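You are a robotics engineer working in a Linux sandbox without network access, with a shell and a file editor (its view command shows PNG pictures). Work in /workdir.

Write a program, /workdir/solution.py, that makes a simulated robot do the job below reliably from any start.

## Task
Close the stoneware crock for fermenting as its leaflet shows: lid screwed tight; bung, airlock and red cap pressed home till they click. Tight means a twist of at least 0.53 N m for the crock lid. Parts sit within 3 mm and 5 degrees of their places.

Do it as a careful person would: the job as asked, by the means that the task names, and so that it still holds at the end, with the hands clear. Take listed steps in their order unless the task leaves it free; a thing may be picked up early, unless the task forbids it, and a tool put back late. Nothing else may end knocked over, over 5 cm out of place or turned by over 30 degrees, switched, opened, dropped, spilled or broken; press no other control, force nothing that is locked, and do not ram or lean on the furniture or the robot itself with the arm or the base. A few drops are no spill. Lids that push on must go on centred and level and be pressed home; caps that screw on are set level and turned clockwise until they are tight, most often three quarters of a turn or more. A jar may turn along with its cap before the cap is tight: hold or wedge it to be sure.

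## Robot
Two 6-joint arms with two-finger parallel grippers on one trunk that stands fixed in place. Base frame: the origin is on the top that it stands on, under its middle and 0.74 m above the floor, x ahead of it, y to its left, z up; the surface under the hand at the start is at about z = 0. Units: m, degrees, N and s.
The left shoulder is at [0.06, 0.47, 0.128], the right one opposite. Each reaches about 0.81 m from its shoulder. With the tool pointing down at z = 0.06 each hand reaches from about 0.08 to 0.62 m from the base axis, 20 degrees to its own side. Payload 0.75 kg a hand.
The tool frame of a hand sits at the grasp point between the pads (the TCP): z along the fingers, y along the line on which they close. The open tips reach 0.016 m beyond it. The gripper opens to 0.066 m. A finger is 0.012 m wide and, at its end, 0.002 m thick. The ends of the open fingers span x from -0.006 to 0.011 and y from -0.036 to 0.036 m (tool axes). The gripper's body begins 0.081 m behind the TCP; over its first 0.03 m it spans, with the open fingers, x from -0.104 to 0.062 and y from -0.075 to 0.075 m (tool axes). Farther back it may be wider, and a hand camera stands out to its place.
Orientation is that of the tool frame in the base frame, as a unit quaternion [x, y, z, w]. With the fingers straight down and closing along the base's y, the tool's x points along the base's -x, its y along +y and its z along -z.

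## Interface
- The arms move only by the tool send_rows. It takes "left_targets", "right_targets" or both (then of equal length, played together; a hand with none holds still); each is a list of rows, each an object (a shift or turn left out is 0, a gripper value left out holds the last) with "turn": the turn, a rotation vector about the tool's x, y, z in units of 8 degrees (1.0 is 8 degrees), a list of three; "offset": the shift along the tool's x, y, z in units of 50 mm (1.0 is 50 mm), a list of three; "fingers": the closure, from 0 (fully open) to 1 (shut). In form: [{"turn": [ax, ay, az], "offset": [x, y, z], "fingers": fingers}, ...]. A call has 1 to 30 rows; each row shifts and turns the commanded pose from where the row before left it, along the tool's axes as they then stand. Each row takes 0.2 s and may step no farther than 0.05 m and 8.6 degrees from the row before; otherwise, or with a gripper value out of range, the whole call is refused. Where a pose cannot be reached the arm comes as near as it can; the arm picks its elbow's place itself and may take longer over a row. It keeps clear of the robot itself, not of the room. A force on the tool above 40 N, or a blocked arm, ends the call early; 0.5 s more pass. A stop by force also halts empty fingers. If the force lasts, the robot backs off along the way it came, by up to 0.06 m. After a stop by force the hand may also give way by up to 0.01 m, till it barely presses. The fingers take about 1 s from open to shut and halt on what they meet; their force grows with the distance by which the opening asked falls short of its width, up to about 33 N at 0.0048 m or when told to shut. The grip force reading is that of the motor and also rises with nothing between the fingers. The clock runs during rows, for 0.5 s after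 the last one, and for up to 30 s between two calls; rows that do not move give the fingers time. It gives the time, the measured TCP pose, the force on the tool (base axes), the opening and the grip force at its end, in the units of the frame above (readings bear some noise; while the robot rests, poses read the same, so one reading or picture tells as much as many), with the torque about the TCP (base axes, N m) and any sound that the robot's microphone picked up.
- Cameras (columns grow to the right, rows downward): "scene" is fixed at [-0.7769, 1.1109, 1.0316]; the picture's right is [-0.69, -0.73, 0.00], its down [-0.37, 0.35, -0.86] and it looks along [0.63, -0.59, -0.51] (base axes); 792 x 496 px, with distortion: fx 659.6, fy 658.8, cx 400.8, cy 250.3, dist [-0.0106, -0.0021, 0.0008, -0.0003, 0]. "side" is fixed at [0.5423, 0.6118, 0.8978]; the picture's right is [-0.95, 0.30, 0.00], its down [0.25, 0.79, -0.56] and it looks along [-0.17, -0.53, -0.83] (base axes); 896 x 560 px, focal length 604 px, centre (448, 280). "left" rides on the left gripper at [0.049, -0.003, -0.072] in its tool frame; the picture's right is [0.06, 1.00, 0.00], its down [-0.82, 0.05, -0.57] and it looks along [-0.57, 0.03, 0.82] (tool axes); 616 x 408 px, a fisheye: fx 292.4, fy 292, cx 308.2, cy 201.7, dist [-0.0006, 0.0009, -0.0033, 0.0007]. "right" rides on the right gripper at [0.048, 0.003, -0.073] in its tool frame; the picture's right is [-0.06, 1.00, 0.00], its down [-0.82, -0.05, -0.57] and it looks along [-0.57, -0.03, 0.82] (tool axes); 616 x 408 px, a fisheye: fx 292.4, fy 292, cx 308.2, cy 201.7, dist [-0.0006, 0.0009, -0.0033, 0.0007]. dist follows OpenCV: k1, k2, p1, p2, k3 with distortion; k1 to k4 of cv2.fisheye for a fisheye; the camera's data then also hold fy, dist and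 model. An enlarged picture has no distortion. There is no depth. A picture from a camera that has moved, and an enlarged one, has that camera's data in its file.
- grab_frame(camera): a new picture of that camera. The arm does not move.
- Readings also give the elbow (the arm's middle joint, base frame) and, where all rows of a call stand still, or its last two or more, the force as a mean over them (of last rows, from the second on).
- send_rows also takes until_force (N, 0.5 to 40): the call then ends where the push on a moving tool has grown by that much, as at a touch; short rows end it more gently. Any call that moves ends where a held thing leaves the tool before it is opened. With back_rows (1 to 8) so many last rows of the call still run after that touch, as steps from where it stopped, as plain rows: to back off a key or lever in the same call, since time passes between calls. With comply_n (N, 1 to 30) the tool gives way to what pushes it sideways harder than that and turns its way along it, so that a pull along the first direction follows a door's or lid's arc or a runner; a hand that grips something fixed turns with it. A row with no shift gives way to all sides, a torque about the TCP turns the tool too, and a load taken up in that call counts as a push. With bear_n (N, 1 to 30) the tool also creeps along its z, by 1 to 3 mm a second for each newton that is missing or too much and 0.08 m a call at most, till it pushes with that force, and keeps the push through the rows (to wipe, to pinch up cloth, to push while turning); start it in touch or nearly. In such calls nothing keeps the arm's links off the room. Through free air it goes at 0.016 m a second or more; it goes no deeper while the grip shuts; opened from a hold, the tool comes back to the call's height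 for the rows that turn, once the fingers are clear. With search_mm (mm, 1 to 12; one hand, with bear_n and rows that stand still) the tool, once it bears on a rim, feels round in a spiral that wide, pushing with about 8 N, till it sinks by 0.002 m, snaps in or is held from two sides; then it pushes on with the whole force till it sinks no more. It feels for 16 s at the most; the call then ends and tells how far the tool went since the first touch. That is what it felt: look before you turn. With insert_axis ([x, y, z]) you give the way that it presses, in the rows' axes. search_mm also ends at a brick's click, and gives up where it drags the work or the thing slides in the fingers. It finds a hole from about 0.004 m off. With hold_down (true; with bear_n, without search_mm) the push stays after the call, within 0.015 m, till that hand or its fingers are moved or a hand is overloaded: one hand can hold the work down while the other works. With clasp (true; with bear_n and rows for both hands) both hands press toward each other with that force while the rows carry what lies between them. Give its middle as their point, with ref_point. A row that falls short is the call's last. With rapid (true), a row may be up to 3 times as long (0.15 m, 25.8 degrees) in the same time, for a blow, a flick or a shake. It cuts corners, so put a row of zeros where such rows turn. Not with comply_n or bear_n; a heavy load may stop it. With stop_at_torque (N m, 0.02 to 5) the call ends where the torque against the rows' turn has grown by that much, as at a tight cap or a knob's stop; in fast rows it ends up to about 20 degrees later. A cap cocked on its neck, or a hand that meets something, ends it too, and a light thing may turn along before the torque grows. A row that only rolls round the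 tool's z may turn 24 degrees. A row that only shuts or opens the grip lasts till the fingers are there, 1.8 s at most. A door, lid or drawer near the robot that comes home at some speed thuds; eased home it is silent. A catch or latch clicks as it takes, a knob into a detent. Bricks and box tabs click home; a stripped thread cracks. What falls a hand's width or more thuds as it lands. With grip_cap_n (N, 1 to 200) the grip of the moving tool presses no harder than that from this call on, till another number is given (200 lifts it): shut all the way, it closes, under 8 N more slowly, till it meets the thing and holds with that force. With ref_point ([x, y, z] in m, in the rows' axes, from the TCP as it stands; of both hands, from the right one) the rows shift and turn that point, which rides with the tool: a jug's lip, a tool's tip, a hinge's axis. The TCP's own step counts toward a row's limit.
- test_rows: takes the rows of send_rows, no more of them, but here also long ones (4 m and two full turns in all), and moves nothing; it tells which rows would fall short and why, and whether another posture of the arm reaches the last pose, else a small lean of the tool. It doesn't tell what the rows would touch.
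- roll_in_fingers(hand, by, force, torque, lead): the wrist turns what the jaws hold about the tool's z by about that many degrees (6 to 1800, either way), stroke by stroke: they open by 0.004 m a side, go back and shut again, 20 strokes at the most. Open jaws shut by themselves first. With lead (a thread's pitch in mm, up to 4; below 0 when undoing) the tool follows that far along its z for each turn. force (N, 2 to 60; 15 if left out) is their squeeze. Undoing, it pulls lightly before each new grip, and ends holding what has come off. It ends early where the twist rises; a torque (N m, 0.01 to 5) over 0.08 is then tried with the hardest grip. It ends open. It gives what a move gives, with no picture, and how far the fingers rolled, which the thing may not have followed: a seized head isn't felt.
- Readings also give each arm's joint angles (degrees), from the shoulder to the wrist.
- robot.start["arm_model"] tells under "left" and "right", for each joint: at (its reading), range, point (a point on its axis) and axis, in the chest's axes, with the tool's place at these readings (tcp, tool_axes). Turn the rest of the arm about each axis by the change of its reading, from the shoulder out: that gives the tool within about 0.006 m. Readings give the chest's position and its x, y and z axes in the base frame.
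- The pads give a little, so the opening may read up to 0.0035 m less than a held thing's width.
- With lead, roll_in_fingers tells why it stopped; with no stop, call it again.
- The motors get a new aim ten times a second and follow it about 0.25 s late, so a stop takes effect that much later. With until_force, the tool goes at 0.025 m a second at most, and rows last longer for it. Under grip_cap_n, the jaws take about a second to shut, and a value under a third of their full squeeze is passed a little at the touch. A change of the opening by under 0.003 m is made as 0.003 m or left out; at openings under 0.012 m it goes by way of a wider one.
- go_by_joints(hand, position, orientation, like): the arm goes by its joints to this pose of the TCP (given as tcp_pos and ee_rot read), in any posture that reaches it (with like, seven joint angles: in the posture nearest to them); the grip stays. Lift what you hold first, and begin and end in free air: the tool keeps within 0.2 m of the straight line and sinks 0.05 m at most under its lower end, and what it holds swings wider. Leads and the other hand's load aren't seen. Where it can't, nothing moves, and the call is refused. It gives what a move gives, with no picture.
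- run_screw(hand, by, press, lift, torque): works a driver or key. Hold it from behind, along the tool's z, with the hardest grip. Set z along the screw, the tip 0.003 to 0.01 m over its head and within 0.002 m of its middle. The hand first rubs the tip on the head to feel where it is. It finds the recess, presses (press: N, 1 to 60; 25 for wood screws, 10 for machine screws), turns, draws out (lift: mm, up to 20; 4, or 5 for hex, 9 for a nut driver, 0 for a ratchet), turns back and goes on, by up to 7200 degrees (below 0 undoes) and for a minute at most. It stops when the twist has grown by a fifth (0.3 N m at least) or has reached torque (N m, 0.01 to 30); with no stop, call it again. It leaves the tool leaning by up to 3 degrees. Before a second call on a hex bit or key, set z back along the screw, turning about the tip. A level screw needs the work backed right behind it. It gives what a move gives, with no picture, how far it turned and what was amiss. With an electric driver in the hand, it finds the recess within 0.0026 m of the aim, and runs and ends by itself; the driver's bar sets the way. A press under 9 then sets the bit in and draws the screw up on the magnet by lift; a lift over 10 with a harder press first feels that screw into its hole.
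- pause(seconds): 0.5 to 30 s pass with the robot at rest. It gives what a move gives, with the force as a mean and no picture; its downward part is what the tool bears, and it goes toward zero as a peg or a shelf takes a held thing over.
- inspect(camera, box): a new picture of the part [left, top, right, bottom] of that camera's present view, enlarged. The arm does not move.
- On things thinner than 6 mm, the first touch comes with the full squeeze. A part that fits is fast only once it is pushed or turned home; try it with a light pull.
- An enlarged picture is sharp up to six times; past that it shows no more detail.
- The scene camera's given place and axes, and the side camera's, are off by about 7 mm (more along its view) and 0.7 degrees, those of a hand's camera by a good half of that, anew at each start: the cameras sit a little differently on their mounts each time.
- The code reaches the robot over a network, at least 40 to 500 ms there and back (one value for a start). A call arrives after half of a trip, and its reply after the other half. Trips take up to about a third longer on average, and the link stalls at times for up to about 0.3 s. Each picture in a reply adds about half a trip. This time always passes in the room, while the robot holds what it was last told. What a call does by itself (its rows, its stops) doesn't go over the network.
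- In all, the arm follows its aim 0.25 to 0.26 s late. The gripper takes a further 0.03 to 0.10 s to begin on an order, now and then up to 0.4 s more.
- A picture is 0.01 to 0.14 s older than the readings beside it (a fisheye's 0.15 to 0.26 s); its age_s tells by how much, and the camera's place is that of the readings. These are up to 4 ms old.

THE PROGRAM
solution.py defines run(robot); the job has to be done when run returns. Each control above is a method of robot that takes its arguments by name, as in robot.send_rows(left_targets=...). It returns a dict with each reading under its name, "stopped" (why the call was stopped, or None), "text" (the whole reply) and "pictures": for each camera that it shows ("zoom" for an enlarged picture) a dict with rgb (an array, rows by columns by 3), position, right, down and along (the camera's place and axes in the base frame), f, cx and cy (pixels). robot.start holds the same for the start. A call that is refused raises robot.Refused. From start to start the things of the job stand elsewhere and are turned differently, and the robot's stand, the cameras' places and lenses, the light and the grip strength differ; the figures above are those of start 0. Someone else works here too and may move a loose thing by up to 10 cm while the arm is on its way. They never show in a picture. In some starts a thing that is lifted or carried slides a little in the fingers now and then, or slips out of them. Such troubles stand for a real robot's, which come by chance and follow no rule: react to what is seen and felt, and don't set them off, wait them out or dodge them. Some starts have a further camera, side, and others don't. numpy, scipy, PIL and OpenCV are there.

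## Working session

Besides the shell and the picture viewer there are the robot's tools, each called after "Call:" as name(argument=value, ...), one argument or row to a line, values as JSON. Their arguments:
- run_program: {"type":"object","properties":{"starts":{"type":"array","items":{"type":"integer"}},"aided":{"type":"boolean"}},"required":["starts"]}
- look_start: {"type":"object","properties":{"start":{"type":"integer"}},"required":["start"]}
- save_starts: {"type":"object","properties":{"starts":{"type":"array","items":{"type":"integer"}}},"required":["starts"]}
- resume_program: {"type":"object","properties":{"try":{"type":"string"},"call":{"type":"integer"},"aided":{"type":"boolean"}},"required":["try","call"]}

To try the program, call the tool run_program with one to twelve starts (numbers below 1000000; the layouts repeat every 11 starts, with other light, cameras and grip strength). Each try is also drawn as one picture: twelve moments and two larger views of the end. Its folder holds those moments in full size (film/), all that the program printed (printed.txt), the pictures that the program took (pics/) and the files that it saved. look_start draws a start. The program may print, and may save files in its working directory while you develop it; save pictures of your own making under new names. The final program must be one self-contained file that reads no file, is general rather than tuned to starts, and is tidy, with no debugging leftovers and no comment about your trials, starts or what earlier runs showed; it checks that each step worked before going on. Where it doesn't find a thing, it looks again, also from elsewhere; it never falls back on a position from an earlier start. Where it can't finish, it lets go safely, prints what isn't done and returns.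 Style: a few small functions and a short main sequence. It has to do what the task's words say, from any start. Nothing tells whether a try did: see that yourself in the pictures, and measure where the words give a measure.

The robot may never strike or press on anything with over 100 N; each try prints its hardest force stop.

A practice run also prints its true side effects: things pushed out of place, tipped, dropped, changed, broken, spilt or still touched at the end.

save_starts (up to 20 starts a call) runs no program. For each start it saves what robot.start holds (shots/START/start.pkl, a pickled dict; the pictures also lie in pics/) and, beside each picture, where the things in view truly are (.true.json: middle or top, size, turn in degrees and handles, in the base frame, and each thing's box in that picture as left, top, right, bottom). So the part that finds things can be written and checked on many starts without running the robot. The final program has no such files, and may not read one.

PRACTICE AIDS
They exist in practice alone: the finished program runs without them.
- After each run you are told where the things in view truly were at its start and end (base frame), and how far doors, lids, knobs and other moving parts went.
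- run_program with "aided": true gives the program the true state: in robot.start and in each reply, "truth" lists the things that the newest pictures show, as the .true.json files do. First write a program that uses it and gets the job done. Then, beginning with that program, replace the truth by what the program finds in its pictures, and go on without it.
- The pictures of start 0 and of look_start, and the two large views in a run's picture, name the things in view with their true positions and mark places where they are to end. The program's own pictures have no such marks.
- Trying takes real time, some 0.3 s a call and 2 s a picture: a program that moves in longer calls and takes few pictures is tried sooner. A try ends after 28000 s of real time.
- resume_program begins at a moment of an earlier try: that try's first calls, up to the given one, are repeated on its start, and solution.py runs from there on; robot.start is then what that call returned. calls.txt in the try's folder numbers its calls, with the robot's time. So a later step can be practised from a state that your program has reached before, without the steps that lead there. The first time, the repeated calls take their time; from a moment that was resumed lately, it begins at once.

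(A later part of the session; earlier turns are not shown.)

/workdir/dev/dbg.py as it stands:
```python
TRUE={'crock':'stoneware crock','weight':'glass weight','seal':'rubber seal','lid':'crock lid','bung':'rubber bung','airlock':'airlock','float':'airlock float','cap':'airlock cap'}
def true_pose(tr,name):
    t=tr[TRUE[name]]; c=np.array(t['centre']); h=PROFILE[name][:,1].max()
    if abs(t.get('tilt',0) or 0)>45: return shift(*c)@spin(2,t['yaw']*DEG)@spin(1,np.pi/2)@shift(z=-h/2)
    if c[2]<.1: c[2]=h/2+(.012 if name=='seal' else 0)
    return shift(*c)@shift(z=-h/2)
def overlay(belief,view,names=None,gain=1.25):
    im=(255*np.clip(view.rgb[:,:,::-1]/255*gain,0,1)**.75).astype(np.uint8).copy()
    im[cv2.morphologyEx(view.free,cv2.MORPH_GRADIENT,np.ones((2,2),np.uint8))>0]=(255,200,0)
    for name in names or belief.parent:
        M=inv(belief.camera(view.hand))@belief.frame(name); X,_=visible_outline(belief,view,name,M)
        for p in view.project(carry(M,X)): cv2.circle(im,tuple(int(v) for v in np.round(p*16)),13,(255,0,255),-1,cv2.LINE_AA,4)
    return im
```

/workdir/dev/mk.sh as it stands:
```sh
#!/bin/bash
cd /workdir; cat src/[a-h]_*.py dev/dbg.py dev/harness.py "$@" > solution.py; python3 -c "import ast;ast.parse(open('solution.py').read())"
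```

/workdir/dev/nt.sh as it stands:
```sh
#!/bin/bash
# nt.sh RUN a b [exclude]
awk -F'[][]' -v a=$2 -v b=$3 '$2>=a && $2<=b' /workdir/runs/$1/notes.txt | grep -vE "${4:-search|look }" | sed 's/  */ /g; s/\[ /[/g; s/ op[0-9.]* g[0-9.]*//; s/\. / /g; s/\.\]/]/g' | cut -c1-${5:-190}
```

```bash
cd /workdir; cat dev/sum.py; python3 dev/sum.py 034 | cut -c1-200 | head -80; cat /tmp/f.py
```

```text
import sys,re,glob,os
for d in sorted(glob.glob(f'/workdir/runs/{sys.argv[1]}_start*'),key=os.path.getmtime):
    L=open(d+'/notes.txt').read().split('\n'); print('==',os.path.basename(d),L[-2])
    out=[]
    for l in L:
        l=re.sub(r' +',' ',l)
        if 'heard' in l: out.append(l.replace(' heard: ',''))
        elif 'stopped:' in l and 'torque grew' not in l or 'MOVED' in l and 'seal' not in l: out.append('| '+l[:100]+' |')
        elif 'seated False' in l: out.append('| '+l[:100]+' |')
    tw=[re.findall(r'M\[(.*?)\]',l)[0].split()[-1] for l in L if 'turn_lid' in l]
    print('  twists',' '.join(tw)); print('  ',' '.join(out))
== 034_start42 real 1076 s, cpu 62 s
  twists 17. 18. -54. 14. 53. 70. 84.
   [295]snap [352]snap [454]snap
== 034_start51 real 1101 s, cpu 58 s
  twists 24. 21. 21. 22. -20. 48. 72. 80.
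   [306]snap [349]snap | [428] MOVED cap [0.378, -0.326, 0.006] -> [0.403, -0.405, 0.006] tilt 0 | [490]snap
== 034_start45 real 1146 s, cpu 60 s
  twists 22. 20. -48. 28. 51. 65. 74. 73. 76.
   [294]snap [346]snap [459]snap
== 034_start46 real 1159 s, cpu 64 s
  twists 16. 16. -27. 36. 55. 68. 79.
   | [56] stopped: stopped in row 6 (left hand): the held thing left the tool; the commanded pose is now  | [308]snap [354]snap [464]snap
== 034_start41 real 1134 s, cpu 63 s
  twists 21. 20. -36. 36. 53. 62. 64. 76.
   | [159] stopped: stopped in row 6 (right hand): the held thing left the tool; the commanded pose is no | [313]snap [367]snap [477]snap
== 034_start43 real 1149 s, cpu 60 s
  twists 16. 16. 42. -12. 9. 26. 51. 58. 61. 59. 40. 44. 60. 64. 94.
   [332]snap [377]snap [502]snap
== 034_start40 real 1179 s, cpu 59 s
  twists 25. 23. 25. 19. -55. 21. 67. 81.
   [325]snap [379]snap [497]snap
== 034_start50 real 1214 s, cpu 57 s
  twists 28. 24. 17. 22. 26. 26. -60. 25. 69. 93.
   [362]snap [410]snap [538]snap
== 034_start48 real 1233 s, cpu 60 s
  twists 13. 15. -56. 16. 62. 70. 65. 68. 79.
   [296]snap [343]snap [449]snap
== 034_start44 real 1227 s, cpu 63 s
  twists 25. 27. 19. 19. 21. 26. -67. 36. 82. 96.
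   [371]snap [422]snap [543]snap
== 034_start47 real 1331 s, cpu 76 s
  twists 16. 22. -19. 30. 52. 63. 69. 77.
   | [160] MOVED lid [0.567, -0.032, 0.022] -> [0.573, -0.091, 0.022] tilt 0 | [330]snap [430]snap [540]snap
== 034_start49 real 1344 s, cpu 75 s
  twists 19. 20. 18. 19. 20. 14. -49. 45. 77. 103.
   | [45] MOVED weight [0.245, 0.245, 0.017] -> [0.28, 0.289, 0.017] tilt 0 | | [46] MOVED weight [0.28, 0.289, 0.017] -> [0.3, 0.314, 0.017] tilt 0 | | [134] MOVED float [0.251, 0.126, 0.015] -> [0.2
import pickle,glob,numpy as np,re,sys
from scipy.spatial.transform import Rotation as R
np.set_printoptions(precision=1,suppress=True,floatmode='fixed',sign=' ')
for d in sorted(g for p in sys.argv[1:] for g in glob.glob(f'runs/{p}_*')):
    log=pickle.load(open(d+'/log.pkl','rb')); N=open(d+'/notes.txt').read()
    m=re.findall(r'\[(\d+)\] lower bel\[(.*?)\] tilt\[(.*?)\] \| true float',N)
    if not m: continue
    a=int(m[-1][0]); bel=np.array(m[-1][1].split(),float); tl=np.array(m[-1][2].split(),float); T={}; o=[]
    hand,tilt=re.findall(r'===== float (\w+) tilt (\S+)',N)[-1]
    for i,(c,kw,r) in enumerate(log[:a+4]):
        T.update({x['name']:x for x in r.get('truth',[])})
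        if i in(a,a+3): o.append((np.array(T['airlock float']['centre'])-T['airlock']['centre'])*1000); 
        if i==a: Rm=R.from_quat(r[hand+'_ee_rot']).as_matrix(); tt=T['airlock float']['tilt']; p0=np.array(r[hand+'_tcp_pos'])
        if i==a+1: p1=np.array(r[hand+'_tcp_pos'])
    y=Rm[:2,1]/np.linalg.norm(Rm[:2,1]); B=np.array([[y[1],-y[0]],y])
    s=re.findall(r'seated \w+ bel\[(.*?)\].*true float',N); s=np.array(s[-1].split(),float) if s else np.zeros(3)
    print(d[5:],hand[0],f'{tilt:>3}','bel',B@bel[:2],'btilt',B@tl,tt,'true0',B@o[0][:2],f'z{o[0][2]:.0f}','end',B@o[1][:2],'seen',B@s[:2],'arm',B@(p1-p0)[:2]*1000)
```

```bash
cd /workdir; dev/mk.sh; tail -5 solution.py
```

```text
    return cell
main=run
def run(robot):
    try: main(robot)
    finally: save()
```

Call:
run_program(
  starts=[52,53,54,55,56,57,58,59,60,61,62,63],
  aided=true,
)

```text
start 52: the program ran to its end; ended at 775 s after 475 calls; force stops 0; side effects: none; picture: runs/037_start52/film.png
truly, at the start (base frame, m): stoneware crock middle [0.312, 0.046, 0.081], turned -92.0 degrees; glass weight middle [0.249, 0.194, 0.017], turned -98.0 degrees; rubber seal middle [0.387, 0.241, 0.015], turned -104.0 degrees; airlock float middle [0.158, 0.14, 0.015], turned 23.0 degrees; crock lid middle [0.378, -0.191, 0.022], turned -152.0 degrees; rubber bung middle [0.176, -0.17, 0.013], turned -153.0 degrees; airlock middle [0.17, -0.086, 0.017], turned -18.0 degrees; airlock cap middle [0.193, -0.333, 0.006], turned -103.0 degrees; airlock holder middle [0.25, -0.18, 0.013], turned -90.0 degrees; seal rest middle [0.387, 0.241, 0.006], turned -104.0 degrees; fermenting crock leaflet middle [0.582, 0.297, 0.133], turned -91.0 degrees; light switch rocker middle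 [0.683, 0.15, 0.453], turned to 7.0 degrees (shut -7.0, open 7.0)
truly, at the end (base frame, m): stoneware crock middle [0.311, 0.046, 0.081], turned -92.0 degrees; glass weight middle [0.311, 0.046, 0.139], turned -135.0 degrees; rubber seal middle [0.312, 0.047, 0.161], turned -118.0 degrees; airlock float middle [0.31, 0.045, 0.228], turned 60.0 degrees; crock lid middle [0.311, 0.046, 0.17], turned 167.0 degrees; rubber bung middle [0.311, 0.046, 0.191], turned -133.0 degrees; airlock middle [0.311, 0.046, 0.222], turned -149.0 degrees; airlock cap middle [0.311, 0.046, 0.256], turned 176.0 degrees; airlock holder middle [0.25, -0.18, 0.013], turned -90.0 degrees; seal rest middle [0.386, 0.241, 0.006], turned -103.0 degrees; lemon quarter middle [0.171, -0.625, 0.019], turned -38.0 degrees; lemon quarter middle [0.074, -0.62, 0.019], turned -55.0 degrees; lemon board middle [0.12, -0.655, 0.005], turned -90.0 degrees; fermenting crock leaflet middle [0.582, 0.297, 0.133], turned -91.0 degrees; lemon quarter middle [0.164, -0.7, 0.019], turned -63.0 degrees
truly, parts that move: light switch rocker turns from -7 (shut) to 7 (open) degrees: 7 at the start, 7 to 7 on the way, 7 at the end
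[475] The crock is closed.

start 53: the program ran to its end; ended at 773 s after 459 calls; force stops 0; side effects: none; picture: runs/037_start53/film.png
truly, at the start (base frame, m): stoneware crock middle [0.232, 0.015, 0.081], turned -129.0 degrees; glass weight middle [0.436, -0.052, 0.017], turned -178.0 degrees; rubber seal middle [0.311, 0.266, 0.015], turned -108.0 degrees; airlock float middle [0.097, 0.231, 0.015], turned 149.0 degrees; crock lid middle [0.419, -0.212, 0.022], turned 167.0 degrees; rubber bung middle [0.312, -0.322, 0.013], turned -120.0 degrees; airlock middle [0.238, -0.319, 0.017], turned 7.0 degrees; airlock cap middle [0.402, -0.362, 0.006], turned -1.0 degrees; airlock holder middle [0.25, -0.18, 0.013], turned -90.0 degrees; seal rest middle [0.311, 0.266, 0.006], turned -108.0 degrees; fermenting crock leaflet middle [0.581, 0.296, 0.133], turned -90.0 degrees
truly, at the end (base frame, m): stoneware crock middle [0.232, 0.015, 0.081], turned -129.0 degrees; glass weight middle [0.232, 0.015, 0.139], turned -163.0 degrees; rubber seal middle [0.233, 0.015, 0.161], turned -136.0 degrees; airlock float middle [0.233, 0.015, 0.228], turned 107.0 degrees; crock lid middle [0.232, 0.015, 0.17], turned 169.0 degrees; rubber bung middle [0.232, 0.015, 0.191], turned -50.0 degrees; airlock middle [0.232, 0.015, 0.222], turned -90.0 degrees; airlock cap middle [0.232, 0.015, 0.256], turned -3.0 degrees; seal rest middle [0.308, 0.269, 0.006], turned -105.0 degrees; airlock holder middle [0.25, -0.18, 0.013], turned -90.0 degrees; lemon quarter middle [0.171, -0.625, 0.019], turned -38.0 degrees; lemon quarter middle [0.074, -0.62, 0.019], turned -55.0 degrees; lemon board middle [0.12, -0.655, 0.005], turned -90.0 degrees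; lemon quarter middle [0.164, -0.7, 0.019], turned -63.0 degrees; fermenting crock leaflet middle [0.581, 0.296, 0.133], turned -90.0 degrees
truly, parts that move: light switch rocker turns from -7 (shut) to 7 (open) degrees: 7 at the start, 7 to 7 on the way, 7 at the end
[459] The crock is closed.

start 54: the program ran to its end; ended at 793 s after 483 calls; force stops 0; side effects: none; picture: runs/037_start54/film.png
truly, at the start (base frame, m): stoneware crock middle [0.184, -0.008, 0.081], turned -86.0 degrees; glass weight middle [0.398, -0.048, 0.017], turned -52.0 degrees; rubber seal middle [0.392, 0.105, 0.015], turned -73.0 degrees; airlock float middle [0.179, 0.212, 0.015], turned 168.0 degrees; crock lid middle [0.49, -0.223, 0.022], turned 12.0 degrees; rubber bung middle [0.328, -0.141, 0.013], turned -147.0 degrees; airlock middle [0.343, -0.244, 0.017], turned 180.0 degrees; airlock cap middle [0.197, -0.357, 0.006], turned -18.0 degrees; airlock holder middle [0.25, -0.18, 0.013], turned -90.0 degrees; seal rest middle [0.392, 0.105, 0.006], turned -73.0 degrees; fermenting crock leaflet middle [0.585, 0.264, 0.133], turned -89.0 degrees; light switch rocker middle [0.684, 0.15, 0.453], turned to 7.0 degrees (shut -7.0, open 7.0)
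truly, at the end (base frame, m): stoneware crock middle [0.185, -0.008, 0.081], turned -86.0 degrees; glass weight middle [0.184, -0.007, 0.139], turned -32.0 degrees; rubber seal middle [0.185, -0.007, 0.161], turned -105.0 degrees; airlock float middle [0.184, -0.008, 0.228], turned 119.0 degrees; crock lid middle [0.185, -0.008, 0.17], turned 32.0 degrees; rubber bung middle [0.185, -0.008, 0.191], turned -127.0 degrees; airlock middle [0.185, -0.008, 0.222], turned -130.0 degrees; airlock cap middle [0.185, -0.008, 0.256], turned 157.0 degrees; airlock holder middle [0.25, -0.18, 0.013], turned -90.0 degrees; lemon quarter middle [0.171, -0.625, 0.019], turned -38.0 degrees; lemon quarter middle [0.074, -0.62, 0.019], turned -55.0 degrees; lemon board middle [0.12, -0.655, 0.005], turned -90.0 degrees; lemon quarter middle [0.163, -0.7, 0.019], turned -63.0 degrees; seal rest middle [0.391, 0.106, 0.006], turned -73.0 degrees
truly, parts that move: light switch rocker turns from -7 (shut) to 7 (open) degrees: 7 at the start, 7 to 7 on the way, 7 at the end
[274] Trouble: the bung is not where it was.
[483] The crock is closed.

start 55: the program ran to its end; ended at 954 s after 502 calls; force stops 0; side effects: none; picture: runs/037_start55/film.png
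truly, at the start (base frame, m): stoneware crock middle [0.383, -0.006, 0.081], turned 117.0 degrees; glass weight middle [0.312, 0.204, 0.017], turned -52.0 degrees; rubber seal middle [0.443, 0.199, 0.015], turned -86.0 degrees; airlock float middle [0.135, 0.081, 0.015], turned -169.0 degrees; crock lid middle [0.497, -0.24, 0.022], turned -92.0 degrees; rubber bung middle [0.376, -0.419, 0.013], turned -7.0 degrees; airlock middle [0.168, -0.018, 0.017], turned 145.0 degrees; airlock cap middle [0.275, -0.345, 0.006], turned 10.0 degrees; seal rest middle [0.443, 0.199, 0.006], turned -86.0 degrees; airlock holder middle [0.3, -0.23, 0.013], turned -90.0 degrees; fermenting crock leaflet middle [0.633, 0.254, 0.133], turned -88.0 degrees
truly, at the end (base frame, m): stoneware crock middle [0.382, -0.007, 0.081], turned 118.0 degrees; glass weight middle [0.382, -0.007, 0.139], turned -24.0 degrees; rubber seal middle [0.382, -0.008, 0.161], turned -142.0 degrees; airlock float middle [0.383, -0.009, 0.228], turned 122.0 degrees; crock lid middle [0.382, -0.007, 0.17], turned -54.0 degrees; rubber bung middle [0.382, -0.007, 0.191], turned 83.0 degrees; airlock middle [0.382, -0.007, 0.222], turned 61.0 degrees; airlock cap middle [0.382, -0.007, 0.256], turned 110.0 degrees; airlock holder middle [0.3, -0.229, 0.013], turned -90.0 degrees; seal rest middle [0.44, 0.202, 0.006], turned -86.0 degrees; lemon quarter middle [0.221, -0.675, 0.019], turned -38.0 degrees; lemon quarter middle [0.124, -0.67, 0.019], turned -55.0 degrees
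truly, parts that move: light switch rocker turns from -7 (shut) to 7 (open) degrees: 7 at the start, 7 to 7 on the way, 7 at the end
[502] The crock is closed.

start 56: the program ran to its end; ended at 838 s after 473 calls; force stops 0; side effects: none; picture: runs/037_start56/film.png
truly, at the start (base frame, m): stoneware crock middle [0.272, 0.029, 0.081], turned 16.0 degrees; glass weight middle [0.244, 0.189, 0.017], turned -93.0 degrees; rubber seal middle [0.382, 0.207, 0.015], turned -103.0 degrees; airlock float middle [0.131, 0.2, 0.015], turned -128.0 degrees; crock lid middle [0.557, -0.197, 0.022], turned -55.0 degrees; rubber bung middle [0.391, -0.359, 0.013], turned 110.0 degrees; airlock middle [0.122, -0.214, 0.017], turned -32.0 degrees; airlock cap middle [0.23, -0.314, 0.006], turned -22.0 degrees; airlock holder middle [0.25, -0.18, 0.013], turned -90.0 degrees; seal rest middle [0.382, 0.207, 0.006], turned -103.0 degrees; fermenting crock leaflet middle [0.579, 0.286, 0.133], turned -92.0 degrees; light switch rocker middle [0.684, 0.15, 0.453], turned to 7.0 degrees (shut -7.0, open 7.0)
truly, at the end (base frame, m): stoneware crock middle [0.272, 0.029, 0.081], turned 16.0 degrees; glass weight middle [0.273, 0.029, 0.139], turned -114.0 degrees; rubber seal middle [0.273, 0.029, 0.161], turned -132.0 degrees; airlock float middle [0.273, 0.029, 0.228], turned -148.0 degrees; crock lid middle [0.272, 0.029, 0.17], turned -36.0 degrees; rubber bung middle [0.272, 0.029, 0.191], turned -160.0 degrees; airlock middle [0.272, 0.029, 0.222], turned -89.0 degrees; airlock cap middle [0.272, 0.029, 0.256], turned -69.0 degrees; airlock holder middle [0.25, -0.18, 0.013], turned -90.0 degrees; seal rest middle [0.38, 0.208, 0.006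], turned -102.0 degrees; lemon quarter middle [0.171, -0.625, 0.019], turned -38.0 degrees; lemon quarter middle [0.074, -0.62, 0.019], turned -55.0 degrees; lemon board middle [0.12, -0.655, 0.005], turned -90.0 degrees; lemon quarter middle [0.163, -0.7, 0.019], turned -63.0 degrees; fermenting crock leaflet middle [0.579, 0.286, 0.133], turned -92.0 degrees
truly, parts that move: light switch rocker turns from -7 (shut) to 7 (open) degrees: 7 at the start, 7 to 7 on the way, 7 at the end
[53] Trouble: the weight is not where it was.
[473] The crock is closed.

start 57: the program ran to its end; ended at 974 s after 470 calls; force stops 0; side effects: none; picture: runs/037_start57/film.png
truly, at the start (base frame, m): stoneware crock middle [0.316, 0.052, 0.081], turned -101.0 degrees; glass weight middle [0.133, -0.003, 0.017], turned -94.0 degrees; rubber seal middle [0.392, 0.226, 0.015], turned -95.0 degrees; airlock float middle [0.269, 0.236, 0.015], turned 114.0 degrees; crock lid middle [0.492, -0.2, 0.022], turned 113.0 degrees; rubber bung middle [0.203, -0.095, 0.013], turned -107.0 degrees; airlock middle [0.378, -0.389, 0.017], turned -93.0 degrees; airlock cap middle [0.19, -0.307, 0.006], turned 90.0 degrees; airlock holder middle [0.25, -0.18, 0.013], turned -90.0 degrees; seal rest middle [0.392, 0.226, 0.006], turned -95.0 degrees; light switch rocker middle [0.683, 0.15, 0.453], turned to 7.0 degrees (shut -7.0, open 7.0); fermenting crock leaflet middle [0.578, 0.346, 0.133], turned -90.0 degrees
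truly, at the end (base frame, m): stoneware crock middle [0.316, 0.052, 0.081], turned -102.0 degrees; glass weight middle [0.316, 0.052, 0.139], turned -94.0 degrees; rubber seal middle [0.317, 0.053, 0.161], turned -109.0 degrees; airlock float middle [0.316, 0.051, 0.228], turned 130.0 degrees; crock lid middle [0.316, 0.052, 0.17], turned 164.0 degrees; rubber bung middle [0.317, 0.052, 0.191], turned -88.0 degrees; airlock middle [0.317, 0.052, 0.222], turned -141.0 degrees; airlock cap middle [0.317, 0.052, 0.256], turned 9.0 degrees; airlock holder middle [0.25, -0.18, 0.013], turned -90.0 degrees; seal rest middle [0.391, 0.229, 0.006], turned -96.0 degrees; lemon quarter middle [0.171, -0.625, 0.019], turned -38.0 degrees; lemon quarter middle [0.074, -0.62, 0.019], turned -55.0 degrees; lemon board middle [0.12, -0.655, 0.005], turned -90.0 degrees; fermenting crock leaflet middle [0.578, 0.346, 0.133], turned -90.0 degrees; lemon quarter middle [0.164, -0.7, 0.019], turned -63.0 degrees
truly, parts that move: light switch rocker turns from -7 (shut) to 7 (open) degrees: 7 at the start, 7 to 7 on the way, 7 at the end
[470] The crock is closed.

start 58: the program ran to its end; ended at 1182 s after 667 calls; force stops 0; side effects: none; picture: runs/037_start58/film.png
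truly, at the start (base frame, m): stoneware crock middle [0.254, 0.018, 0.081], turned -85.0 degrees; glass weight middle [0.221, 0.182, 0.017], turned 149.0 degrees; rubber seal middle [0.441, 0.191, 0.015], turned -75.0 degrees; airlock float middle [0.49, 0.361, 0.015], turned 79.0 degrees; crock lid middle [0.567, -0.032, 0.022], turned 74.0 degrees; rubber bung middle [0.442, -0.283, 0.013], turned 144.0 degrees; airlock middle [0.446, -0.174, 0.017], turned -106.0 degrees; airlock cap middle [0.344, -0.358, 0.006], turned -125.0 degrees; airlock holder middle [0.3, -0.18, 0.013], turned -90.0 degrees; seal rest middle [0.441, 0.191, 0.006], turned -75.0 degrees; fermenting crock leaflet middle [0.634, 0.293, 0.133], turned -90.0 degrees; light switch rocker middle [0.733, 0.15, 0.453], turned to 7.0 degrees (shut -7.0, open 7.0)
truly, at the end (base frame, m): stoneware crock middle [0.254, 0.018, 0.081], turned -85.0 degrees; glass weight middle [0.253, 0.019, 0.139], turned 107.0 degrees; rubber seal middle [0.253, 0.018, 0.161], turned -118.0 degrees; airlock float middle [0.253, 0.018, 0.255], turned -47.0 degrees; crock lid middle [0.254, 0.018, 0.17], turned 61.0 degrees; rubber bung middle [0.254, 0.018, 0.191], turned -173.0 degrees; airlock middle [0.254, 0.018, 0.222], turned -40.0 degrees; airlock cap middle [0.344, -0.358, 0.006], turned -125.0 degrees; airlock holder middle [0.3, -0.18, 0.013], turned -90.0 degrees; lemon quarter middle [0.221, -0.625, 0.019], turned -38.0 degrees; lemon quarter middle [0.124, -0.62, 0.019], turned -55.0 degrees; seal rest middle [0.438, 0.193, 0.006], turned -73.0 degrees; lemon board middle [0.17, -0.655, 0.005], turned -90.0 degrees; lemon quarter middle [0.214, -0.7, 0.019], turned -63.0 degrees
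truly, parts that move: light switch rocker turns from -7 (shut) to 7 (open) degrees: 7 at the start, 7 to 7 on the way, 7 at the end
[260] Trouble: the lid is not tight.
[417] Trouble: stopped in row 10 (left hand): the held thing left the tool; the commanded pose is now the measured one.
[471] Trouble: the float does not sit right.
[535] Trouble: the float does not sit right.
[545] Trouble: the float is not where it was.
[562] Trouble: the float is not where it was.
[667] Trouble: not found: float.
[667] Not done: float in, cap on, cap home

start 59: the program ran to its end; ended at 733 s after 437 calls; force stops 0; side effects: none; picture: runs/037_start59/film.png
truly, at the start (base frame, m): stoneware crock middle [0.252, -0.05, 0.081], turned -180.0 degrees; glass weight middle [0.233, 0.141, 0.017], turned -95.0 degrees; rubber seal middle [0.396, 0.204, 0.015], turned -80.0 degrees; airlock float middle [0.14, 0.241, 0.015], turned 164.0 degrees; crock lid middle [0.437, -0.11, 0.022], turned -88.0 degrees; rubber bung middle [0.424, 0.08, 0.013], turned 82.0 degrees; airlock middle [0.236, -0.183, 0.017], turned 99.0 degrees; airlock cap middle [0.371, -0.387, 0.006], turned -104.0 degrees; airlock holder middle [0.3, -0.23, 0.013], turned -90.0 degrees; seal rest middle [0.396, 0.204, 0.006], turned -80.0 degrees; fermenting crock leaflet middle [0.629, 0.24, 0.133], turned -90.0 degrees
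truly, at the end (base frame, m): stoneware crock middle [0.252, -0.05, 0.081], turned -180.0 degrees; glass weight middle [0.253, -0.051, 0.139], turned -124.0 degrees; rubber seal middle [0.253, -0.05, 0.161], turned -134.0 degrees; airlock float middle [0.255, -0.049, 0.228], turned -135.0 degrees; crock lid middle [0.252, -0.05, 0.17], turned -74.0 degrees; rubber bung middle [0.252, -0.05, 0.191], turned 42.0 degrees; airlock middle [0.252, -0.05, 0.222], turned -31.0 degrees; airlock cap middle [0.252, -0.05, 0.256], turned -6.0 degrees; airlock holder middle [0.3, -0.23, 0.013], turned -90.0 degrees; seal rest middle [0.393, 0.207, 0.006], turned -81.0 degrees; lemon quarter middle [0.221, -0.675, 0.019], turned -38.0 degrees; lemon quarter middle [0.124, -0.67, 0.019], turned -55.0 degrees
truly, parts that move: light switch rocker turns from -7 (shut) to 7 (open) degrees: 7 at the start, 7 to 7 on the way, 7 at the end
[437] The crock is closed.

start 60: the program ran to its end; ended at 876 s after 504 calls; force stops 0; side effects: none; picture: runs/037_start60/film.png
truly, at the start (base frame, m): stoneware crock middle [0.414, 0.009, 0.081], turned -106.0 degrees; glass weight middle [0.245, 0.245, 0.017], turned -83.0 degrees; rubber seal middle [0.43, 0.213, 0.015], turned -82.0 degrees; airlock float middle [0.251, 0.126, 0.015], turned 88.0 degrees; crock lid middle [0.443, -0.179, 0.022], turned 78.0 degrees; rubber bung middle [0.219, -0.034, 0.013], turned 118.0 degrees; airlock middle [0.23, -0.389, 0.017], turned -36.0 degrees; airlock cap middle [0.55, -0.31, 0.006], turned 176.0 degrees; airlock holder middle [0.3, -0.23, 0.013], turned -90.0 degrees; seal rest middle [0.43, 0.213, 0.006], turned -82.0 degrees
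truly, at the end (base frame, m): stoneware crock middle [0.413, 0.01, 0.081], turned -107.0 degrees; glass weight middle [0.414, 0.01, 0.139], turned -33.0 degrees; rubber seal middle [0.414, 0.01, 0.161], turned -59.0 degrees; airlock float middle [0.411, 0.01, 0.228], turned 95.0 degrees; crock lid middle [0.413, 0.01, 0.17], turned 133.0 degrees; rubber bung middle [0.413, 0.01, 0.191], turned 104.0 degrees; airlock middle [0.413, 0.01, 0.222], turned -151.0 degrees; airlock cap middle [0.413, 0.01, 0.256], turned 161.0 degrees; airlock holder middle [0.3, -0.23, 0.013], turned -90.0 degrees; seal rest middle [0.429, 0.214, 0.006], turned -82.0 degrees; lemon quarter middle [0.221, -0.675, 0.019], turned -38.0 degrees; lemon quarter middle [0.124, -0.67, 0.019], turned -55.0 degrees
truly, parts that move: light switch rocker turns from -7 (shut) to 7 (open) degrees: 7 at the start, 7 to 7 on the way, 7 at the end
[504] The crock is closed.

start 61: the program ran to its end; ended at 840 s after 539 calls; force stops 0; side effects: none; picture: runs/037_start61/film.png
truly, at the start (base frame, m): stoneware crock middle [0.451, -0.081, 0.081], turned -120.0 degrees; glass weight middle [0.277, 0.1, 0.017], turned -175.0 degrees; rubber seal middle [0.342, 0.248, 0.015], turned -104.0 degrees; airlock float middle [0.154, -0.016, 0.015], turned -147.0 degrees; crock lid middle [0.507, -0.308, 0.022], turned -9.0 degrees; rubber bung middle [0.254, -0.035, 0.013], turned -173.0 degrees; airlock middle [0.273, -0.088, 0.017], turned 142.0 degrees; airlock cap middle [0.361, -0.297, 0.006], turned 63.0 degrees; airlock holder middle [0.25, -0.18, 0.013], turned -90.0 degrees; seal rest middle [0.342, 0.248, 0.006], turned -104.0 degrees; fermenting crock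 leaflet middle [0.571, 0.275, 0.133], turned -90.0 degrees; light switch rocker middle [0.684, 0.15, 0.453], turned to 7.0 degrees (shut -7.0, open 7.0)
truly, at the end (base frame, m): stoneware crock middle [0.45, -0.081, 0.081], turned -119.0 degrees; glass weight middle [0.45, -0.081, 0.139], turned 159.0 degrees; rubber seal middle [0.451, -0.081, 0.161], turned -36.0 degrees; airlock float middle [0.45, -0.082, 0.228], turned 151.0 degrees; crock lid middle [0.45, -0.081, 0.17], turned 2.0 degrees; rubber bung middle [0.45, -0.081, 0.191], turned 134.0 degrees; airlock middle [0.45, -0.081, 0.222], turned 170.0 degrees; airlock cap middle [0.45, -0.081, 0.256], turned 134.0 degrees; airlock holder middle [0.25, -0.18, 0.013], turned -90.0 degrees; seal rest middle [0.345, 0.253, 0.006], turned -110.0 degrees; lemon quarter middle [0.171, -0.625, 0.019], turned -38.0 degrees; lemon quarter middle [0.074, -0.62, 0.019], turned -55.0 degrees; lemon board middle [0.12, -0.655, 0.005], turned -90.0 degrees; fermenting crock leaflet middle [0.571, 0.275, 0.133], turned -90.0 degrees; lemon quarter middle [0.163, -0.7, 0.019], turned -63.0 degrees
truly, parts that move: light switch rocker turns from -7 (shut) to 7 (open) degrees: 7 at the start, 7 to 7 on the way, 7 at the end
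[539] The crock is closed.

start 62: the program ran to its end; ended at 827 s after 502 calls; force stops 0; side effects: none; picture: runs/037_start62/film.png
truly, at the start (base frame, m): stoneware crock middle [0.37, 0.022, 0.081], turned -89.0 degrees; glass weight middle [0.186, 0.078, 0.017], turned -121.0 degrees; rubber seal middle [0.392, 0.195, 0.015], turned -81.0 degrees; airlock float middle [0.251, 0.18, 0.015], turned 38.0 degrees; crock lid middle [0.501, -0.158, 0.022], turned -130.0 degrees; rubber bung middle [0.169, -0.048, 0.013], turned -60.0 degrees; airlock middle [0.166, -0.149, 0.017], turned 79.0 degrees; airlock cap middle [0.378, -0.326, 0.006], turned -150.0 degrees; airlock holder middle [0.256, -0.147, 0.013], turned -95.0 degrees; seal rest middle [0.392, 0.195, 0.006], turned -81.0 degrees; fermenting crock leaflet middle [0.587, 0.287, 0.133], turned -90.0 degrees; light switch rocker middle [0.684, 0.15, 0.453], turned to 7.0 degrees (shut -7.0, open 7.0)
truly, at the end (base frame, m): stoneware crock middle [0.37, 0.023, 0.081], turned -89.0 degrees; glass weight middle [0.37, 0.022, 0.139], turned -128.0 degrees; rubber seal middle [0.371, 0.022, 0.161], turned -89.0 degrees; airlock float middle [0.372, 0.021, 0.228], turned 35.0 degrees; crock lid middle [0.37, 0.023, 0.17], turned -102.0 degrees; rubber bung middle [0.37, 0.023, 0.191], turned -60.0 degrees; airlock middle [0.37, 0.023, 0.222], turned 50.0 degrees; airlock cap middle [0.37, 0.023, 0.256], turned 175.0 degrees; airlock holder middle [0.256, -0.147, 0.013], turned -95.0 degrees; lemon quarter middle [0.171, -0.625, 0.019], turned -38.0 degrees; seal rest middle [0.391, 0.196, 0.006], turned -81.0 degrees; lemon quarter middle [0.074, -0.62, 0.019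], turned -55.0 degrees; lemon board middle [0.12, -0.655, 0.005], turned -90.0 degrees; lemon quarter middle [0.163, -0.7, 0.019], turned -63.0 degrees; fermenting crock leaflet middle [0.587, 0.287, 0.133], turned -90.0 degrees
truly, parts that move: light switch rocker turns from -7 (shut) to 7 (open) degrees: 7 at the start, 7 to 7 on the way, 7 at the end
[44] Trouble: the weight is not where it was.
[502] The crock is closed.

start 63: the program ran to its end; ended at 797 s after 470 calls; force stops 0; side effects: none; picture: runs/037_start63/film.png
truly, at the start (base frame, m): stoneware crock middle [0.312, 0.045, 0.081], turned -92.0 degrees; glass weight middle [0.249, 0.194, 0.017], turned -98.0 degrees; rubber seal middle [0.388, 0.24, 0.015], turned -104.0 degrees; airlock float middle [0.158, 0.14, 0.015], turned 23.0 degrees; crock lid middle [0.378, -0.191, 0.022], turned -152.0 degrees; rubber bung middle [0.176, -0.17, 0.013], turned -153.0 degrees; airlock middle [0.17, -0.086, 0.017], turned -18.0 degrees; airlock cap middle [0.193, -0.333, 0.006], turned -103.0 degrees; airlock holder middle [0.25, -0.18, 0.013], turned -90.0 degrees; seal rest middle [0.388, 0.24, 0.006], turned -104.0 degrees; fermenting crock leaflet middle [0.582, 0.296, 0.133], turned -91.0 degrees
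truly, at the end (base frame, m): stoneware crock middle [0.312, 0.045, 0.081], turned -92.0 degrees; glass weight middle [0.311, 0.046, 0.139], turned -138.0 degrees; rubber seal middle [0.313, 0.046, 0.161], turned -115.0 degrees; airlock float middle [0.311, 0.046, 0.228], turned 56.0 degrees; crock lid middle [0.312, 0.045, 0.17], turned 177.0 degrees; rubber bung middle [0.312, 0.045, 0.191], turned -120.0 degrees; airlock middle [0.312, 0.045, 0.222], turned -151.0 degrees; airlock cap middle [0.312, 0.045, 0.256], turned 176.0 degrees; airlock holder middle [0.25, -0.18, 0.013], turned -90.0 degrees; seal rest middle [0.386, 0.241, 0.006], turned -104.0 degrees; lemon quarter middle [0.171, -0.625, 0.019], turned -38.0 degrees; lemon quarter middle [0.074, -0.62, 0.019], turned -55.0 degrees; lemon board middle [0.12, -0.655, 0.005], turned -90.0 degrees; fermenting crock leaflet middle [0.582, 0.296, 0.133], turned -91.0 degrees; lemon quarter middle [0.163, -0.7, 0.019], turned -63.0 degrees
truly, parts that move: light switch rocker turns from -7 (shut) to 7 (open) degrees: 7 at the start, 7 to 7 on the way, 7 at the end
[470] The crock is closed.
```

```bash
cd /workdir; dev/nt.sh 037_start58 395 570 xxx 190
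```

```text
[399] search float 0 left wide 0.55 share 0.83 at [486.2 360.5 10.8] axis [-0 0 1] off [-3.8 -0.5 -4.2] axis.true 1.0
[400] search float 0 left zoom 0.64 share 0.90 at [484.9 361.1 14.7] axis [-0 -0 1] off [-5.1 0.1 -0.3] axis.true 1.0
[401] plan_grip ===== float left tilt 20 worth 0.87 
[405] look left float:0.87
[409] look left zoom float:0.76
[413] grasp float miss[0.8 -0.3 1.1 -0.4 -0.6 0.1] F[-3.4 0.8 3.6] M[-3 -19 2]
[416] look left float:0.94
[416] take bel[232.4 343 59.3] tilt[1.2 -0.9] | true float[235 344 61] t0 y80 F[0.1 0.1 -5.4] M[-9 -16 4]
[417] stopped: stopped in row 10 (left hand): the held thing left the tool; the commanded pose is now the measured one
[417] heard: thud, thud
[417] PRINT Trouble: stopped in row 10 (left hand): the held thing left the tool; the commanded pose is now the measured one.
[418] MOVED float [0.455, 0.293, 0.012] -> [0.416, 0.28, 0.012] tilt 90
[425] search float 0 left wide 0.43 share 0.56 at [413.8 270.6 15.5] axis [-0.2 -0 1 ] off [-1.2 -9.4 3.5] axis.true 0.2
[425] search float 90 left wide 0.77 share 0.94 at [411.8 280.2 9 ] axis [0.3 -1 -0 ] off [-3.2 0.2 -3 ] axis.true 0.0
[426] search float 0 left zoom 0.48 share 0.57 at [412.8 276.6 10.8] axis [-0.2 -0.1 1 ] off [-2.2 -3.4 -1.2] axis.true 0.2
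[426] search float 90 left zoom 0.83 share 0.95 at [411.6 280.4 10.4] axis [-0.3 0.9 0 ] off [-3.4 0.4 -1.6] axis.true 0.0
[427] plan_grip ===== float left tilt 55 worth 0.36 
[431] look left float:0.89
[434] look left zoom float:0.62
[437] grasp float miss[-0.5 0.6 -0.2 0.1 -0 0.8] F[-1.6 -0.6 3.4] M[-4 -16 13]
[440] look left float:0.99
[440] take bel[156.9 260 58.4] tilt[-21.7 53 ] | true float[159 261 60] t89 y-157 F[5.9 -1 -3.7] M[0 -12 13]
[445] look left cap:0.72 airlock:0.59 float:0.85
[446] look right lid:0.71 bung:0.62 airlock:0.62 float:0.85
[450] look left zoom cap:0.74 airlock!:0.49 float:0.65
[451] look right zoom lid!:0.46 bung:0.72 airlock:0.66 float:0.66
[451] align bel[0.1 0.3 282.5] tilt[-0.1 1 ] | true float[0 0 283] t179 y-59 F[4.1 -5.5 2.8] M[16 5 -10]
[455] lower bel[0.2 -0.1 259.3] tilt[-0.2 -0.2] | true float[0 0 259] t180 y-58 F[1.3 0.5 3.1] M[14 7 -16]
[457] let_go float[0 0 255] t180 y-58 crock[254 18 81] t0 y-85 F[0.2 0.1 -4.5] M[-15 -3 11]
[459] look left zoom cap:0.71 airlock!:0.20
[460] look right zoom lid:0.75 bung:0.58 airlock:0.61 float!:0.39
[464] look left zoom 
[465] look right zoom lid:0.78 bung:0.58 airlock:0.58 float!:0.38
[470] look left zoom cap:0.99 lid:0.77 bung:0.53 airlock:0.54 float:0.82
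[471] look right zoom 
[471] seated False bel[1 -2.5 253.4] tilt[-0.7 0.6] | true float[0 0 255] t180 y-58
[471] PRINT Trouble: the float does not sit right.
[474] look left zoom 
[475] look right zoom 
[478] look left zoom 
[479] look right zoom lid:0.83 bung!:0.50 airlock:0.62 float:0.82
[479] seated False bel[0.7 0.6 253.3] tilt[-0.2 -0.8] | true float[0 0 255] t180 y-58
[483] look left zoom lid:0.86 bung!:0.43 airlock:0.59 float:0.79
[484] look right zoom 
[484] seated False bel[1.3 -2.2 252.4] tilt[-0.7 0.7] | true float[0 0 255] t180 y-58
[484] plan_grip ===== float left tilt 25 worth 0.88 
[488] look left cap:0.79 lid:0.56 airlock:0.67 float:0.68
[491] look left zoom lid:0.69 bung:0.61 airlock:0.53 float:0.71
[494] grasp float miss[-0.1 -1 0.2 -0.1 0.1 0.1] F[3.2 -6.6 2.5] M[15 7 -3]
[497] look left lid:0.68 bung:0.53 airlock:0.56 float:0.90
[497] take bel[0.1 -1.9 305.2] tilt[-0.1 -3.3] | true float[-1 1 308] t179 y-58 F[-3.9 8.6 -7.1] M[-8 -14 2]
[501] look left lid:0.65 bung:0.53 airlock:0.64 float:0.92
[502] look right lid:0.73 bung:0.64 airlock:0.72 float!:0.35
[505] look left zoom lid:0.64 bung:0.81 airlock:0.64 float:0.79
[506] look right zoom airlock:0.62 float:0.77
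[510] look left zoom lid:0.72 bung:0.69 airlock:0.70 float:0.69
[511] look right zoom airlock:0.63 float:0.80
[511] align bel[-0.2 -0.6 281 ] tilt[0 -0.1] | true float[-1 0 281] t179 y-48 F[-2 3.4 -2.3] M[-4 2 3]
[519] lower bel[-0.2 -0.4 260.2] tilt[0 -0.1] | true float[0 0 260] t179 y-48 F[3.5 -9.8 5 ] M[16 9 0]
[521] let_go float[-1 0 255] t180 y-47 crock[254 18 81] t0 y-85 F[-4.3 10 -7.6] M[-12 -12 -3]
[523] look left zoom lid:0.60 bung!:0.44 airlock:0.61 float!:0.38
[524] look right zoom lid:0.76 bung:0.64 airlock:0.54 float!:0.36
[528] look left zoom 
[529] look right zoom lid:0.79 bung:0.53 airlock:0.58 float!:0.41
[534] look left zoom lid:0.75 bung:0.55 airlock:0.54 float!:0.43
[535] look right zoom 
[535] PRINT Trouble: the float does not sit right.
[539] search float 0 left wide 0.29 share 0.40 at [204.8 -338.7 18.3] axis [0 -0 1] off [-48.2 -356.7 -236.7] axis.true 0.0
[539] search float 90 left wide 0.38 share 0.52 at [201.4 -334 10.3] axis [-1 0.1 0 ] off [-51.6 -352 -244.7] axis.true -0.7
[540] search float 0 left zoom 0.35 share 0.36 at [207.4 -339.9 19.3] axis [0 -0 1] off [-45.6 -357.9 -235.7] axis.true 0.0
[540] search float 90 left zoom 0.52 share 0.56 at [204.7 -333.6 11.5] axis [-1 0.1 -0 ] off [-48.3 -351.6 -243.5] axis.true -0.8
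[541] plan_grip ===== float right tilt 90 worth -0.20 
[545] look right float!:0.12
[545] PRINT Trouble: the float is not where it was.
[556] search float 0 left wide 0.33 share 0.48 at [360.7 -243.1 11.7] axis [0 0 1] off [107.7 -261.1 -243.3] axis.true -0.0
[556] search float 90 left wide 0.46 share 0.67 at [364.7 -261.7 11.1] axis [-0.9 -0.4 0 ] off [111.7 -279.7 -243.9] axis.true -0.3
[557] search float 0 left zoom 0.36 share 0.39 at [305.3 -260.8 10.5] axis [0 0 1] off [52.3 -278.8 -244.5] axis.true 0.0
[557] search float 90 left zoom 0.60 share 0.63 at [309.9 -264.2 10.5] axis [1 0.2 -0 ] off [56.9 -282.2 -244.5] axis.true 0.5
[558] plan_grip ===== float right tilt 60 worth 0.07 
[562] look right cap:0.84 float!:0.18
[562] PRINT Trouble: the float is not where it was.
```

```bash
cd /workdir; dev/nt.sh 037_start58 215 300 'look' 190; python3 dev/sum.py 037 | cut -c1-200; python3 /tmp/f.py 037
```

```text
[218] grasp lid miss[-0.3 0.1 1.5 -1.4 -0 -3.1] F[-0.2 -1.7 7.8] M[7 7 11]
[219] push 18 off[0.1 -0 -0.4 -0.1 -0 -0 ] F[0.1 -3.7 32.5] M[0 21 2] c[254,18,81]t0
[220] turn_lid 129 False lid[0 0 172] t0 y-172 crock[254 18 81] t0 y-85 F[-1.5 8.8 17.9] M[-13 6 12]
[221] relax [-0.6 2.7 1.2 0.3 -0 0.3] F[-3.7 9.5 3 ] M[-25 -11 14] c[254,18,81]t0
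[223] let_go lid[0 0 172] t0 y-172 crock[254 18 81] t0 y-85 F[-5.8 10.3 -5.3] M[-16 -9 0]
[233] grasp lid miss[0.9 0.3 -0.3 0.4 0.5 0.2] F[2.8 -12.1 0.3] M[61 -1 16]
[234] push 18 off[0 -0.1 -0.2 -0.1 -0.1 -0.1] F[3.8 -13.6 21.5] M[26 12 12] c[254,18,81]t0
[235] stopped: stopped in row 28 (left hand): the torque grew by the amount asked; the commanded pose is now the measured one
[235] turn_lid 127 True lid[0 0 170] t0 y64 crock[254 18 81] t0 y-85 F[5.4 -5.6 9 ] M[26 17 -34]
[236] push 22 off[0.1 0.1 -0.5 0 0.2 0.5] F[-2.4 5.5 22.7] M[-41 -9 -8] c[254,18,81]t0
[237] turn_lid 0 False lid[0 0 170] t0 y64 crock[254 18 81] t0 y-85 F[-4.2 6.2 19.6] M[-39 -30 41]
[238] turn_lid 2 False lid[0 0 170] t0 y64 crock[254 18 81] t0 y-85 F[-3.2 5 24.4] M[-33 -40 42]
[239] turn_lid 1 False lid[0 0 170] t0 y63 crock[254 18 81] t0 y-85 F[-5.2 8.3 19.2] M[-48 -48 63]
[240] turn_lid 3 False lid[0 0 170] t0 y63 crock[254 18 81] t0 y-85 F[-3.3 8.2 20.3] M[-59 -27 24]
[241] turn_lid 2 False lid[0 0 170] t0 y63 crock[254 18 81] t0 y-85 F[-2.5 8 20.7] M[-47 -41 29]
[242] turn_lid 2 False lid[0 0 170] t0 y63 crock[254 18 81] t0 y-85 F[-3.9 8.3 19.6] M[-51 -49 37]
[243] turn_lid 2 False lid[0 0 170] t0 y63 crock[254 18 81] t0 y-85 F[-3 10.6 19 ] M[-59 -44 40]
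[244] turn_lid 2 False lid[0 0 170] t0 y63 crock[254 18 81] t0 y-85 F[-1.8 8.5 23.1] M[-31 -28 50]
[245] turn_lid 2 False lid[0 0 170] t0 y63 crock[254 18 81] t0 y-85 F[-4.7 12.8 19.8] M[-59 -46 62]
[246] turn_lid 2 False lid[0 0 170] t0 y63 crock[254 18 81] t0 y-85 F[-4.5 13.8 20.5] M[-55 -37 61]
[247] turn_lid 2 False lid[0 0 170] t0 y63 crock[254 18 81] t0 y-85 F[-3.9 12.3 20 ] M[-55 -29 59]
[248] turn_lid 2 False lid[0 0 170] t0 y63 crock[254 18 81] t0 y-85 F[-4.1 12.7 20 ] M[-47 -41 64]
[249] turn_lid 4 False lid[0 0 170] t0 y63 crock[254 18 81] t0 y-85 F[0.3 9 23.1] M[-36 -11 -3]
[250] turn_lid 1 False lid[0 0 170] t0 y63 crock[254 18 81] t0 y-85 F[0 10.1 21.4] M[-25 -3 6]
[251] turn_lid 2 False lid[0 0 170] t0 y63 crock[254 18 81] t0 y-85 F[-0.9 11.6 21.5] M[-50 -12 13]
[252] turn_lid 2 False lid[0 0 170] t0 y63 crock[254 18 81] t0 y-85 F[-1.3 13.9 20.7] M[-51 -26 21]
[253] relax [-0.9 4.2 0.7 0.3 0.6 1.5] F[6 -5.1 13 ] M[41 3 -17] c[254,18,81]t0
[255] let_go lid[0 0 170] t0 y63 crock[254 18 81] t0 y-85 F[-7.2 12.3 -5.9] M[-15 -12 5]
[260] PRINT Trouble: the lid is not tight.
[279] grasp lid miss[-1.3 0 0.8 -0 0.3 -0.5] F[2.1 -8.6 0.1] M[19 -21 6]
[280] push 18 off[0.1 -0.1 -0.2 -0.2 -0 -0 ] F[4 -12.2 21.6] M[6 18 3] c[254,18,81]t0
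[281] stopped: stopped in row 3 (left hand): the torque grew by the amount asked; the commanded pose is now the measured one
[281] turn_lid 1 True lid[0 0 170] t0 y63 crock[254 18 81] t0 y-85 F[-1.2 6.4 -2.9] M[-10 -16 -16]
[282] push 22 off[0.1 -0.1 -0.3 0.2 0.1 0.6] F[-0.6 6.7 19.4] M[-41 9 -14] c[254,18,81]t0
[283] turn_lid 0 False lid[0 0 170] t0 y63 crock[254 18 81] t0 y-85 F[-0.3 -1.5 26.9] M[-9 12 38]
[284] turn_lid 0 False lid[0 0 170] t0 y62 crock[254 18 81] t0 y-85 F[0.6 -8.8 35 ] M[22 12 88]
[285] turn_lid 1 False lid[0 0 170] t0 y62 crock[254 18 81] t0 y-85 F[1.1 -10.1 35.2] M[49 19 114]
[286] relax [0.1 3.2 2.3 -1 -1.1 5 ] F[-1.7 2.1 -0.4] M[-40 8 82] c[254,18,81]t0
[288] let_go lid[0 0 170] t0 y61 crock[254 18 81] t0 y-85 F[-3.3 10.6 -6 ] M[-12 -9 0]
[292] seated True bel[-0.6 -0 170.1] tilt[0.1 0 ] | true lid[0 0 170] t0 y61
[297] search bung 0 right wide 0.83 share 0.93 at [438.2 -281.8 15.6] axis [0 -0 1] off [-3.8 1.2 2.6] axis.true 1.0
[298] search bung 0 right zoom 0.86 share 0.95 at [436.9 -281.7 19 ] axis [0 -0 1] off [-5.1 1.3 6 ] axis.true 1.0
[299] plan_grip ===== bung right tilt 15 worth 0.87 
== 037_start59 real 1080 s, cpu 58 s
  twists 12. 12. -57. 10. 52. 64. 77. 70. 70. 89.
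   [273]snap [321]snap [434]snap
== 037_start53 real 1173 s, cpu 63 s
  twists 13. 15. -23. 48. 67. 77. 82.
   [293]snap [342]snap [456]snap
== 037_start54 real 1149 s, cpu 61 s
  twists 17. 12. 30. -48. 16. 53. 56. 73. 81.
   | [272] MOVED bung [0.328, -0.141, 0.013] -> [0.376, -0.188, 0.015] tilt 23 | | [273] MOVED bung [0.376, -0.188, 0.015] -> [0.38, -0.192, 0.013] tilt 0 | [317]snap [368]snap [480]snap
== 037_start52 real 1136 s, cpu 59 s
  twists 11. 17. -42. 55. 64. 42. 23. 32. 34. 44. 55. 69. 68. 63. 68. 8. 16. 20. 23.
   [309]snap [360]snap [472]snap
== 037_start63 real 1161 s, cpu 60 s
  twists 18. 18. -47. 37. 67. 41. 29. 36. 39. 50. 62. 64. 69. 58. 63. 9. 19. 23. 30.
   [305]snap [359]snap [467]snap
== 037_start62 real 1206 s, cpu 62 s
  twists 26. 19. 17. 24. -56. 35. 84. 106.
   | [42] MOVED weight [0.186, 0.078, 0.017] -> [0.17, 0.139, 0.017] tilt 0 | | [43] MOVED weight [0.17, 0.139, 0.017] -> [0.168, 0.146, 0.017] tilt 0 | [328]snap [375]snap [499]snap
== 037_start56 real 1213 s, cpu 62 s
  twists 24. 19. -30. 42. 64. 67. 74. 91.
   | [51] MOVED weight [0.244, 0.189, 0.017] -> [0.248, 0.276, 0.017] tilt 0 | [312]snap [358]snap [470]snap
== 037_start61 real 1213 s, cpu 57 s
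  twists 29. 23. 24. 25. 6. 32. -37. 31. 47. 59. 85.
   [363]snap [412]snap [536]snap
== 037_start60 real 1241 s, cpu 62 s
  twists 17. 18. 17. 22. 20. -31. 62. 87. 83.
   [338]snap [382]snap [501]snap
== 037_start57 real 1321 s, cpu 60 s
  twists 16. 14. -33. 36. 62. 73. 70. 71. 53. 27. 23. 28. 39. 44. 55. 58. 33. 42. 16.
   [306]snap [361]snap [467]snap
== 037_start55 real 1364 s, cpu 60 s
  twists 23. 24. 27. 14. 22. 24. -63. 38. 97. 101.
   [346]snap [388]snap [499]snap
== 037_start58 real 1596 s, cpu 102 s
  twists 22. 12. -34. 41. 42. 63. 24. 29. 37. 40. 50. 62. 61. 59. 64. -3. 6. 13. 21. -16. 38. 88. 114.
   [340]snap [388]snap | [417] stopped: stopped in row 10 (left hand): the held thing left the tool; the commanded pose is no | [417]thud, thud | [418] MOVED float [0.455, 0.293, 0.012] -> [0.416, 0.2
037_start52 l  15 bel [-0.2 -1.3] btilt [-0.1 -0.0] 1 true0 [ 0.3 -1.4] z39 end [ 0.3 -1.4] seen [-1.1 -2.2] arm [-0.1 -0.0]
037_start53 l  15 bel [ 0.3  0.5] btilt [-0.3  0.1] 0 true0 [ 0.3  0.9] z39 end [ 0.3  0.9] seen [ 0.4  0.9] arm [ 0.0  0.0]
037_start54 l  15 bel [-0.8  0.4] btilt [-0.1  0.1] 1 true0 [-0.2 -1.0] z38 end [-0.2 -1.0] seen [-2.7  1.9] arm [ 0.1  0.4]
037_start55 r  35 bel [ 0.4  0.4] btilt [ 0.6 -0.0] 1 true0 [-0.6  0.8] z38 end [-1.0 -2.0] seen [-0.0 -4.6] arm [ 0.0 -0.7]
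037_start56 l  15 bel [ 1.3  0.2] btilt [ 0.2 -0.1] 1 true0 [ 0.9 -0.5] z38 end [ 0.5  0.9] seen [ 1.1  3.8] arm [-0.3  0.1]
037_start57 l  15 bel [ 0.8  0.8] btilt [ 0.1  0.1] 1 true0 [ 0.0  0.0] z38 end [ 0.4 -1.4] seen [ 1.6 -0.8] arm [-1.0  0.6]
037_start58 r  60 bel [-0.4  0.1] btilt [-0.1 -0.0] 179 true0 [ 0.0  0.0] z38 end [-0.3  0.9] seen [-1.6 -2.0] arm [ 0.0  0.0]
037_start59 l  30 bel [-0.4  0.4] btilt [-0.2  0.3] 1 true0 [ 0.0  0.0] z39 end [ 0.0  3.2] seen [-1.9  4.7] arm [-0.0 -0.1]
037_start60 r  40 bel [-0.2  1.6] btilt [-0.1  0.2] 1 true0 [-1.4  0.1] z38 end [-1.3  1.5] seen [-1.0  0.5] arm [-0.5  0.9]
037_start61 r  30 bel [ 0.5 -0.4] btilt [-0.9 -0.0] 2 true0 [ 0.0  0.0] z38 end [-0.8 -0.5] seen [-0.4 -2.3] arm [-0.0 -0.1]
037_start62 r  40 bel [ 0.5  0.2] btilt [-0.2  0.1] 1 true0 [-0.3 -1.4] z38 end [-0.7 -2.7] seen [-0.3 -2.0] arm [-0.1 -0.2]
037_start63 l  15 bel [-1.0 -0.3] btilt [-0.7  0.4] 0 true0 [-1.4 -0.4] z38 end [-1.4 -0.4] seen [-0.9 -0.2] arm [-0.2  0.0]
```

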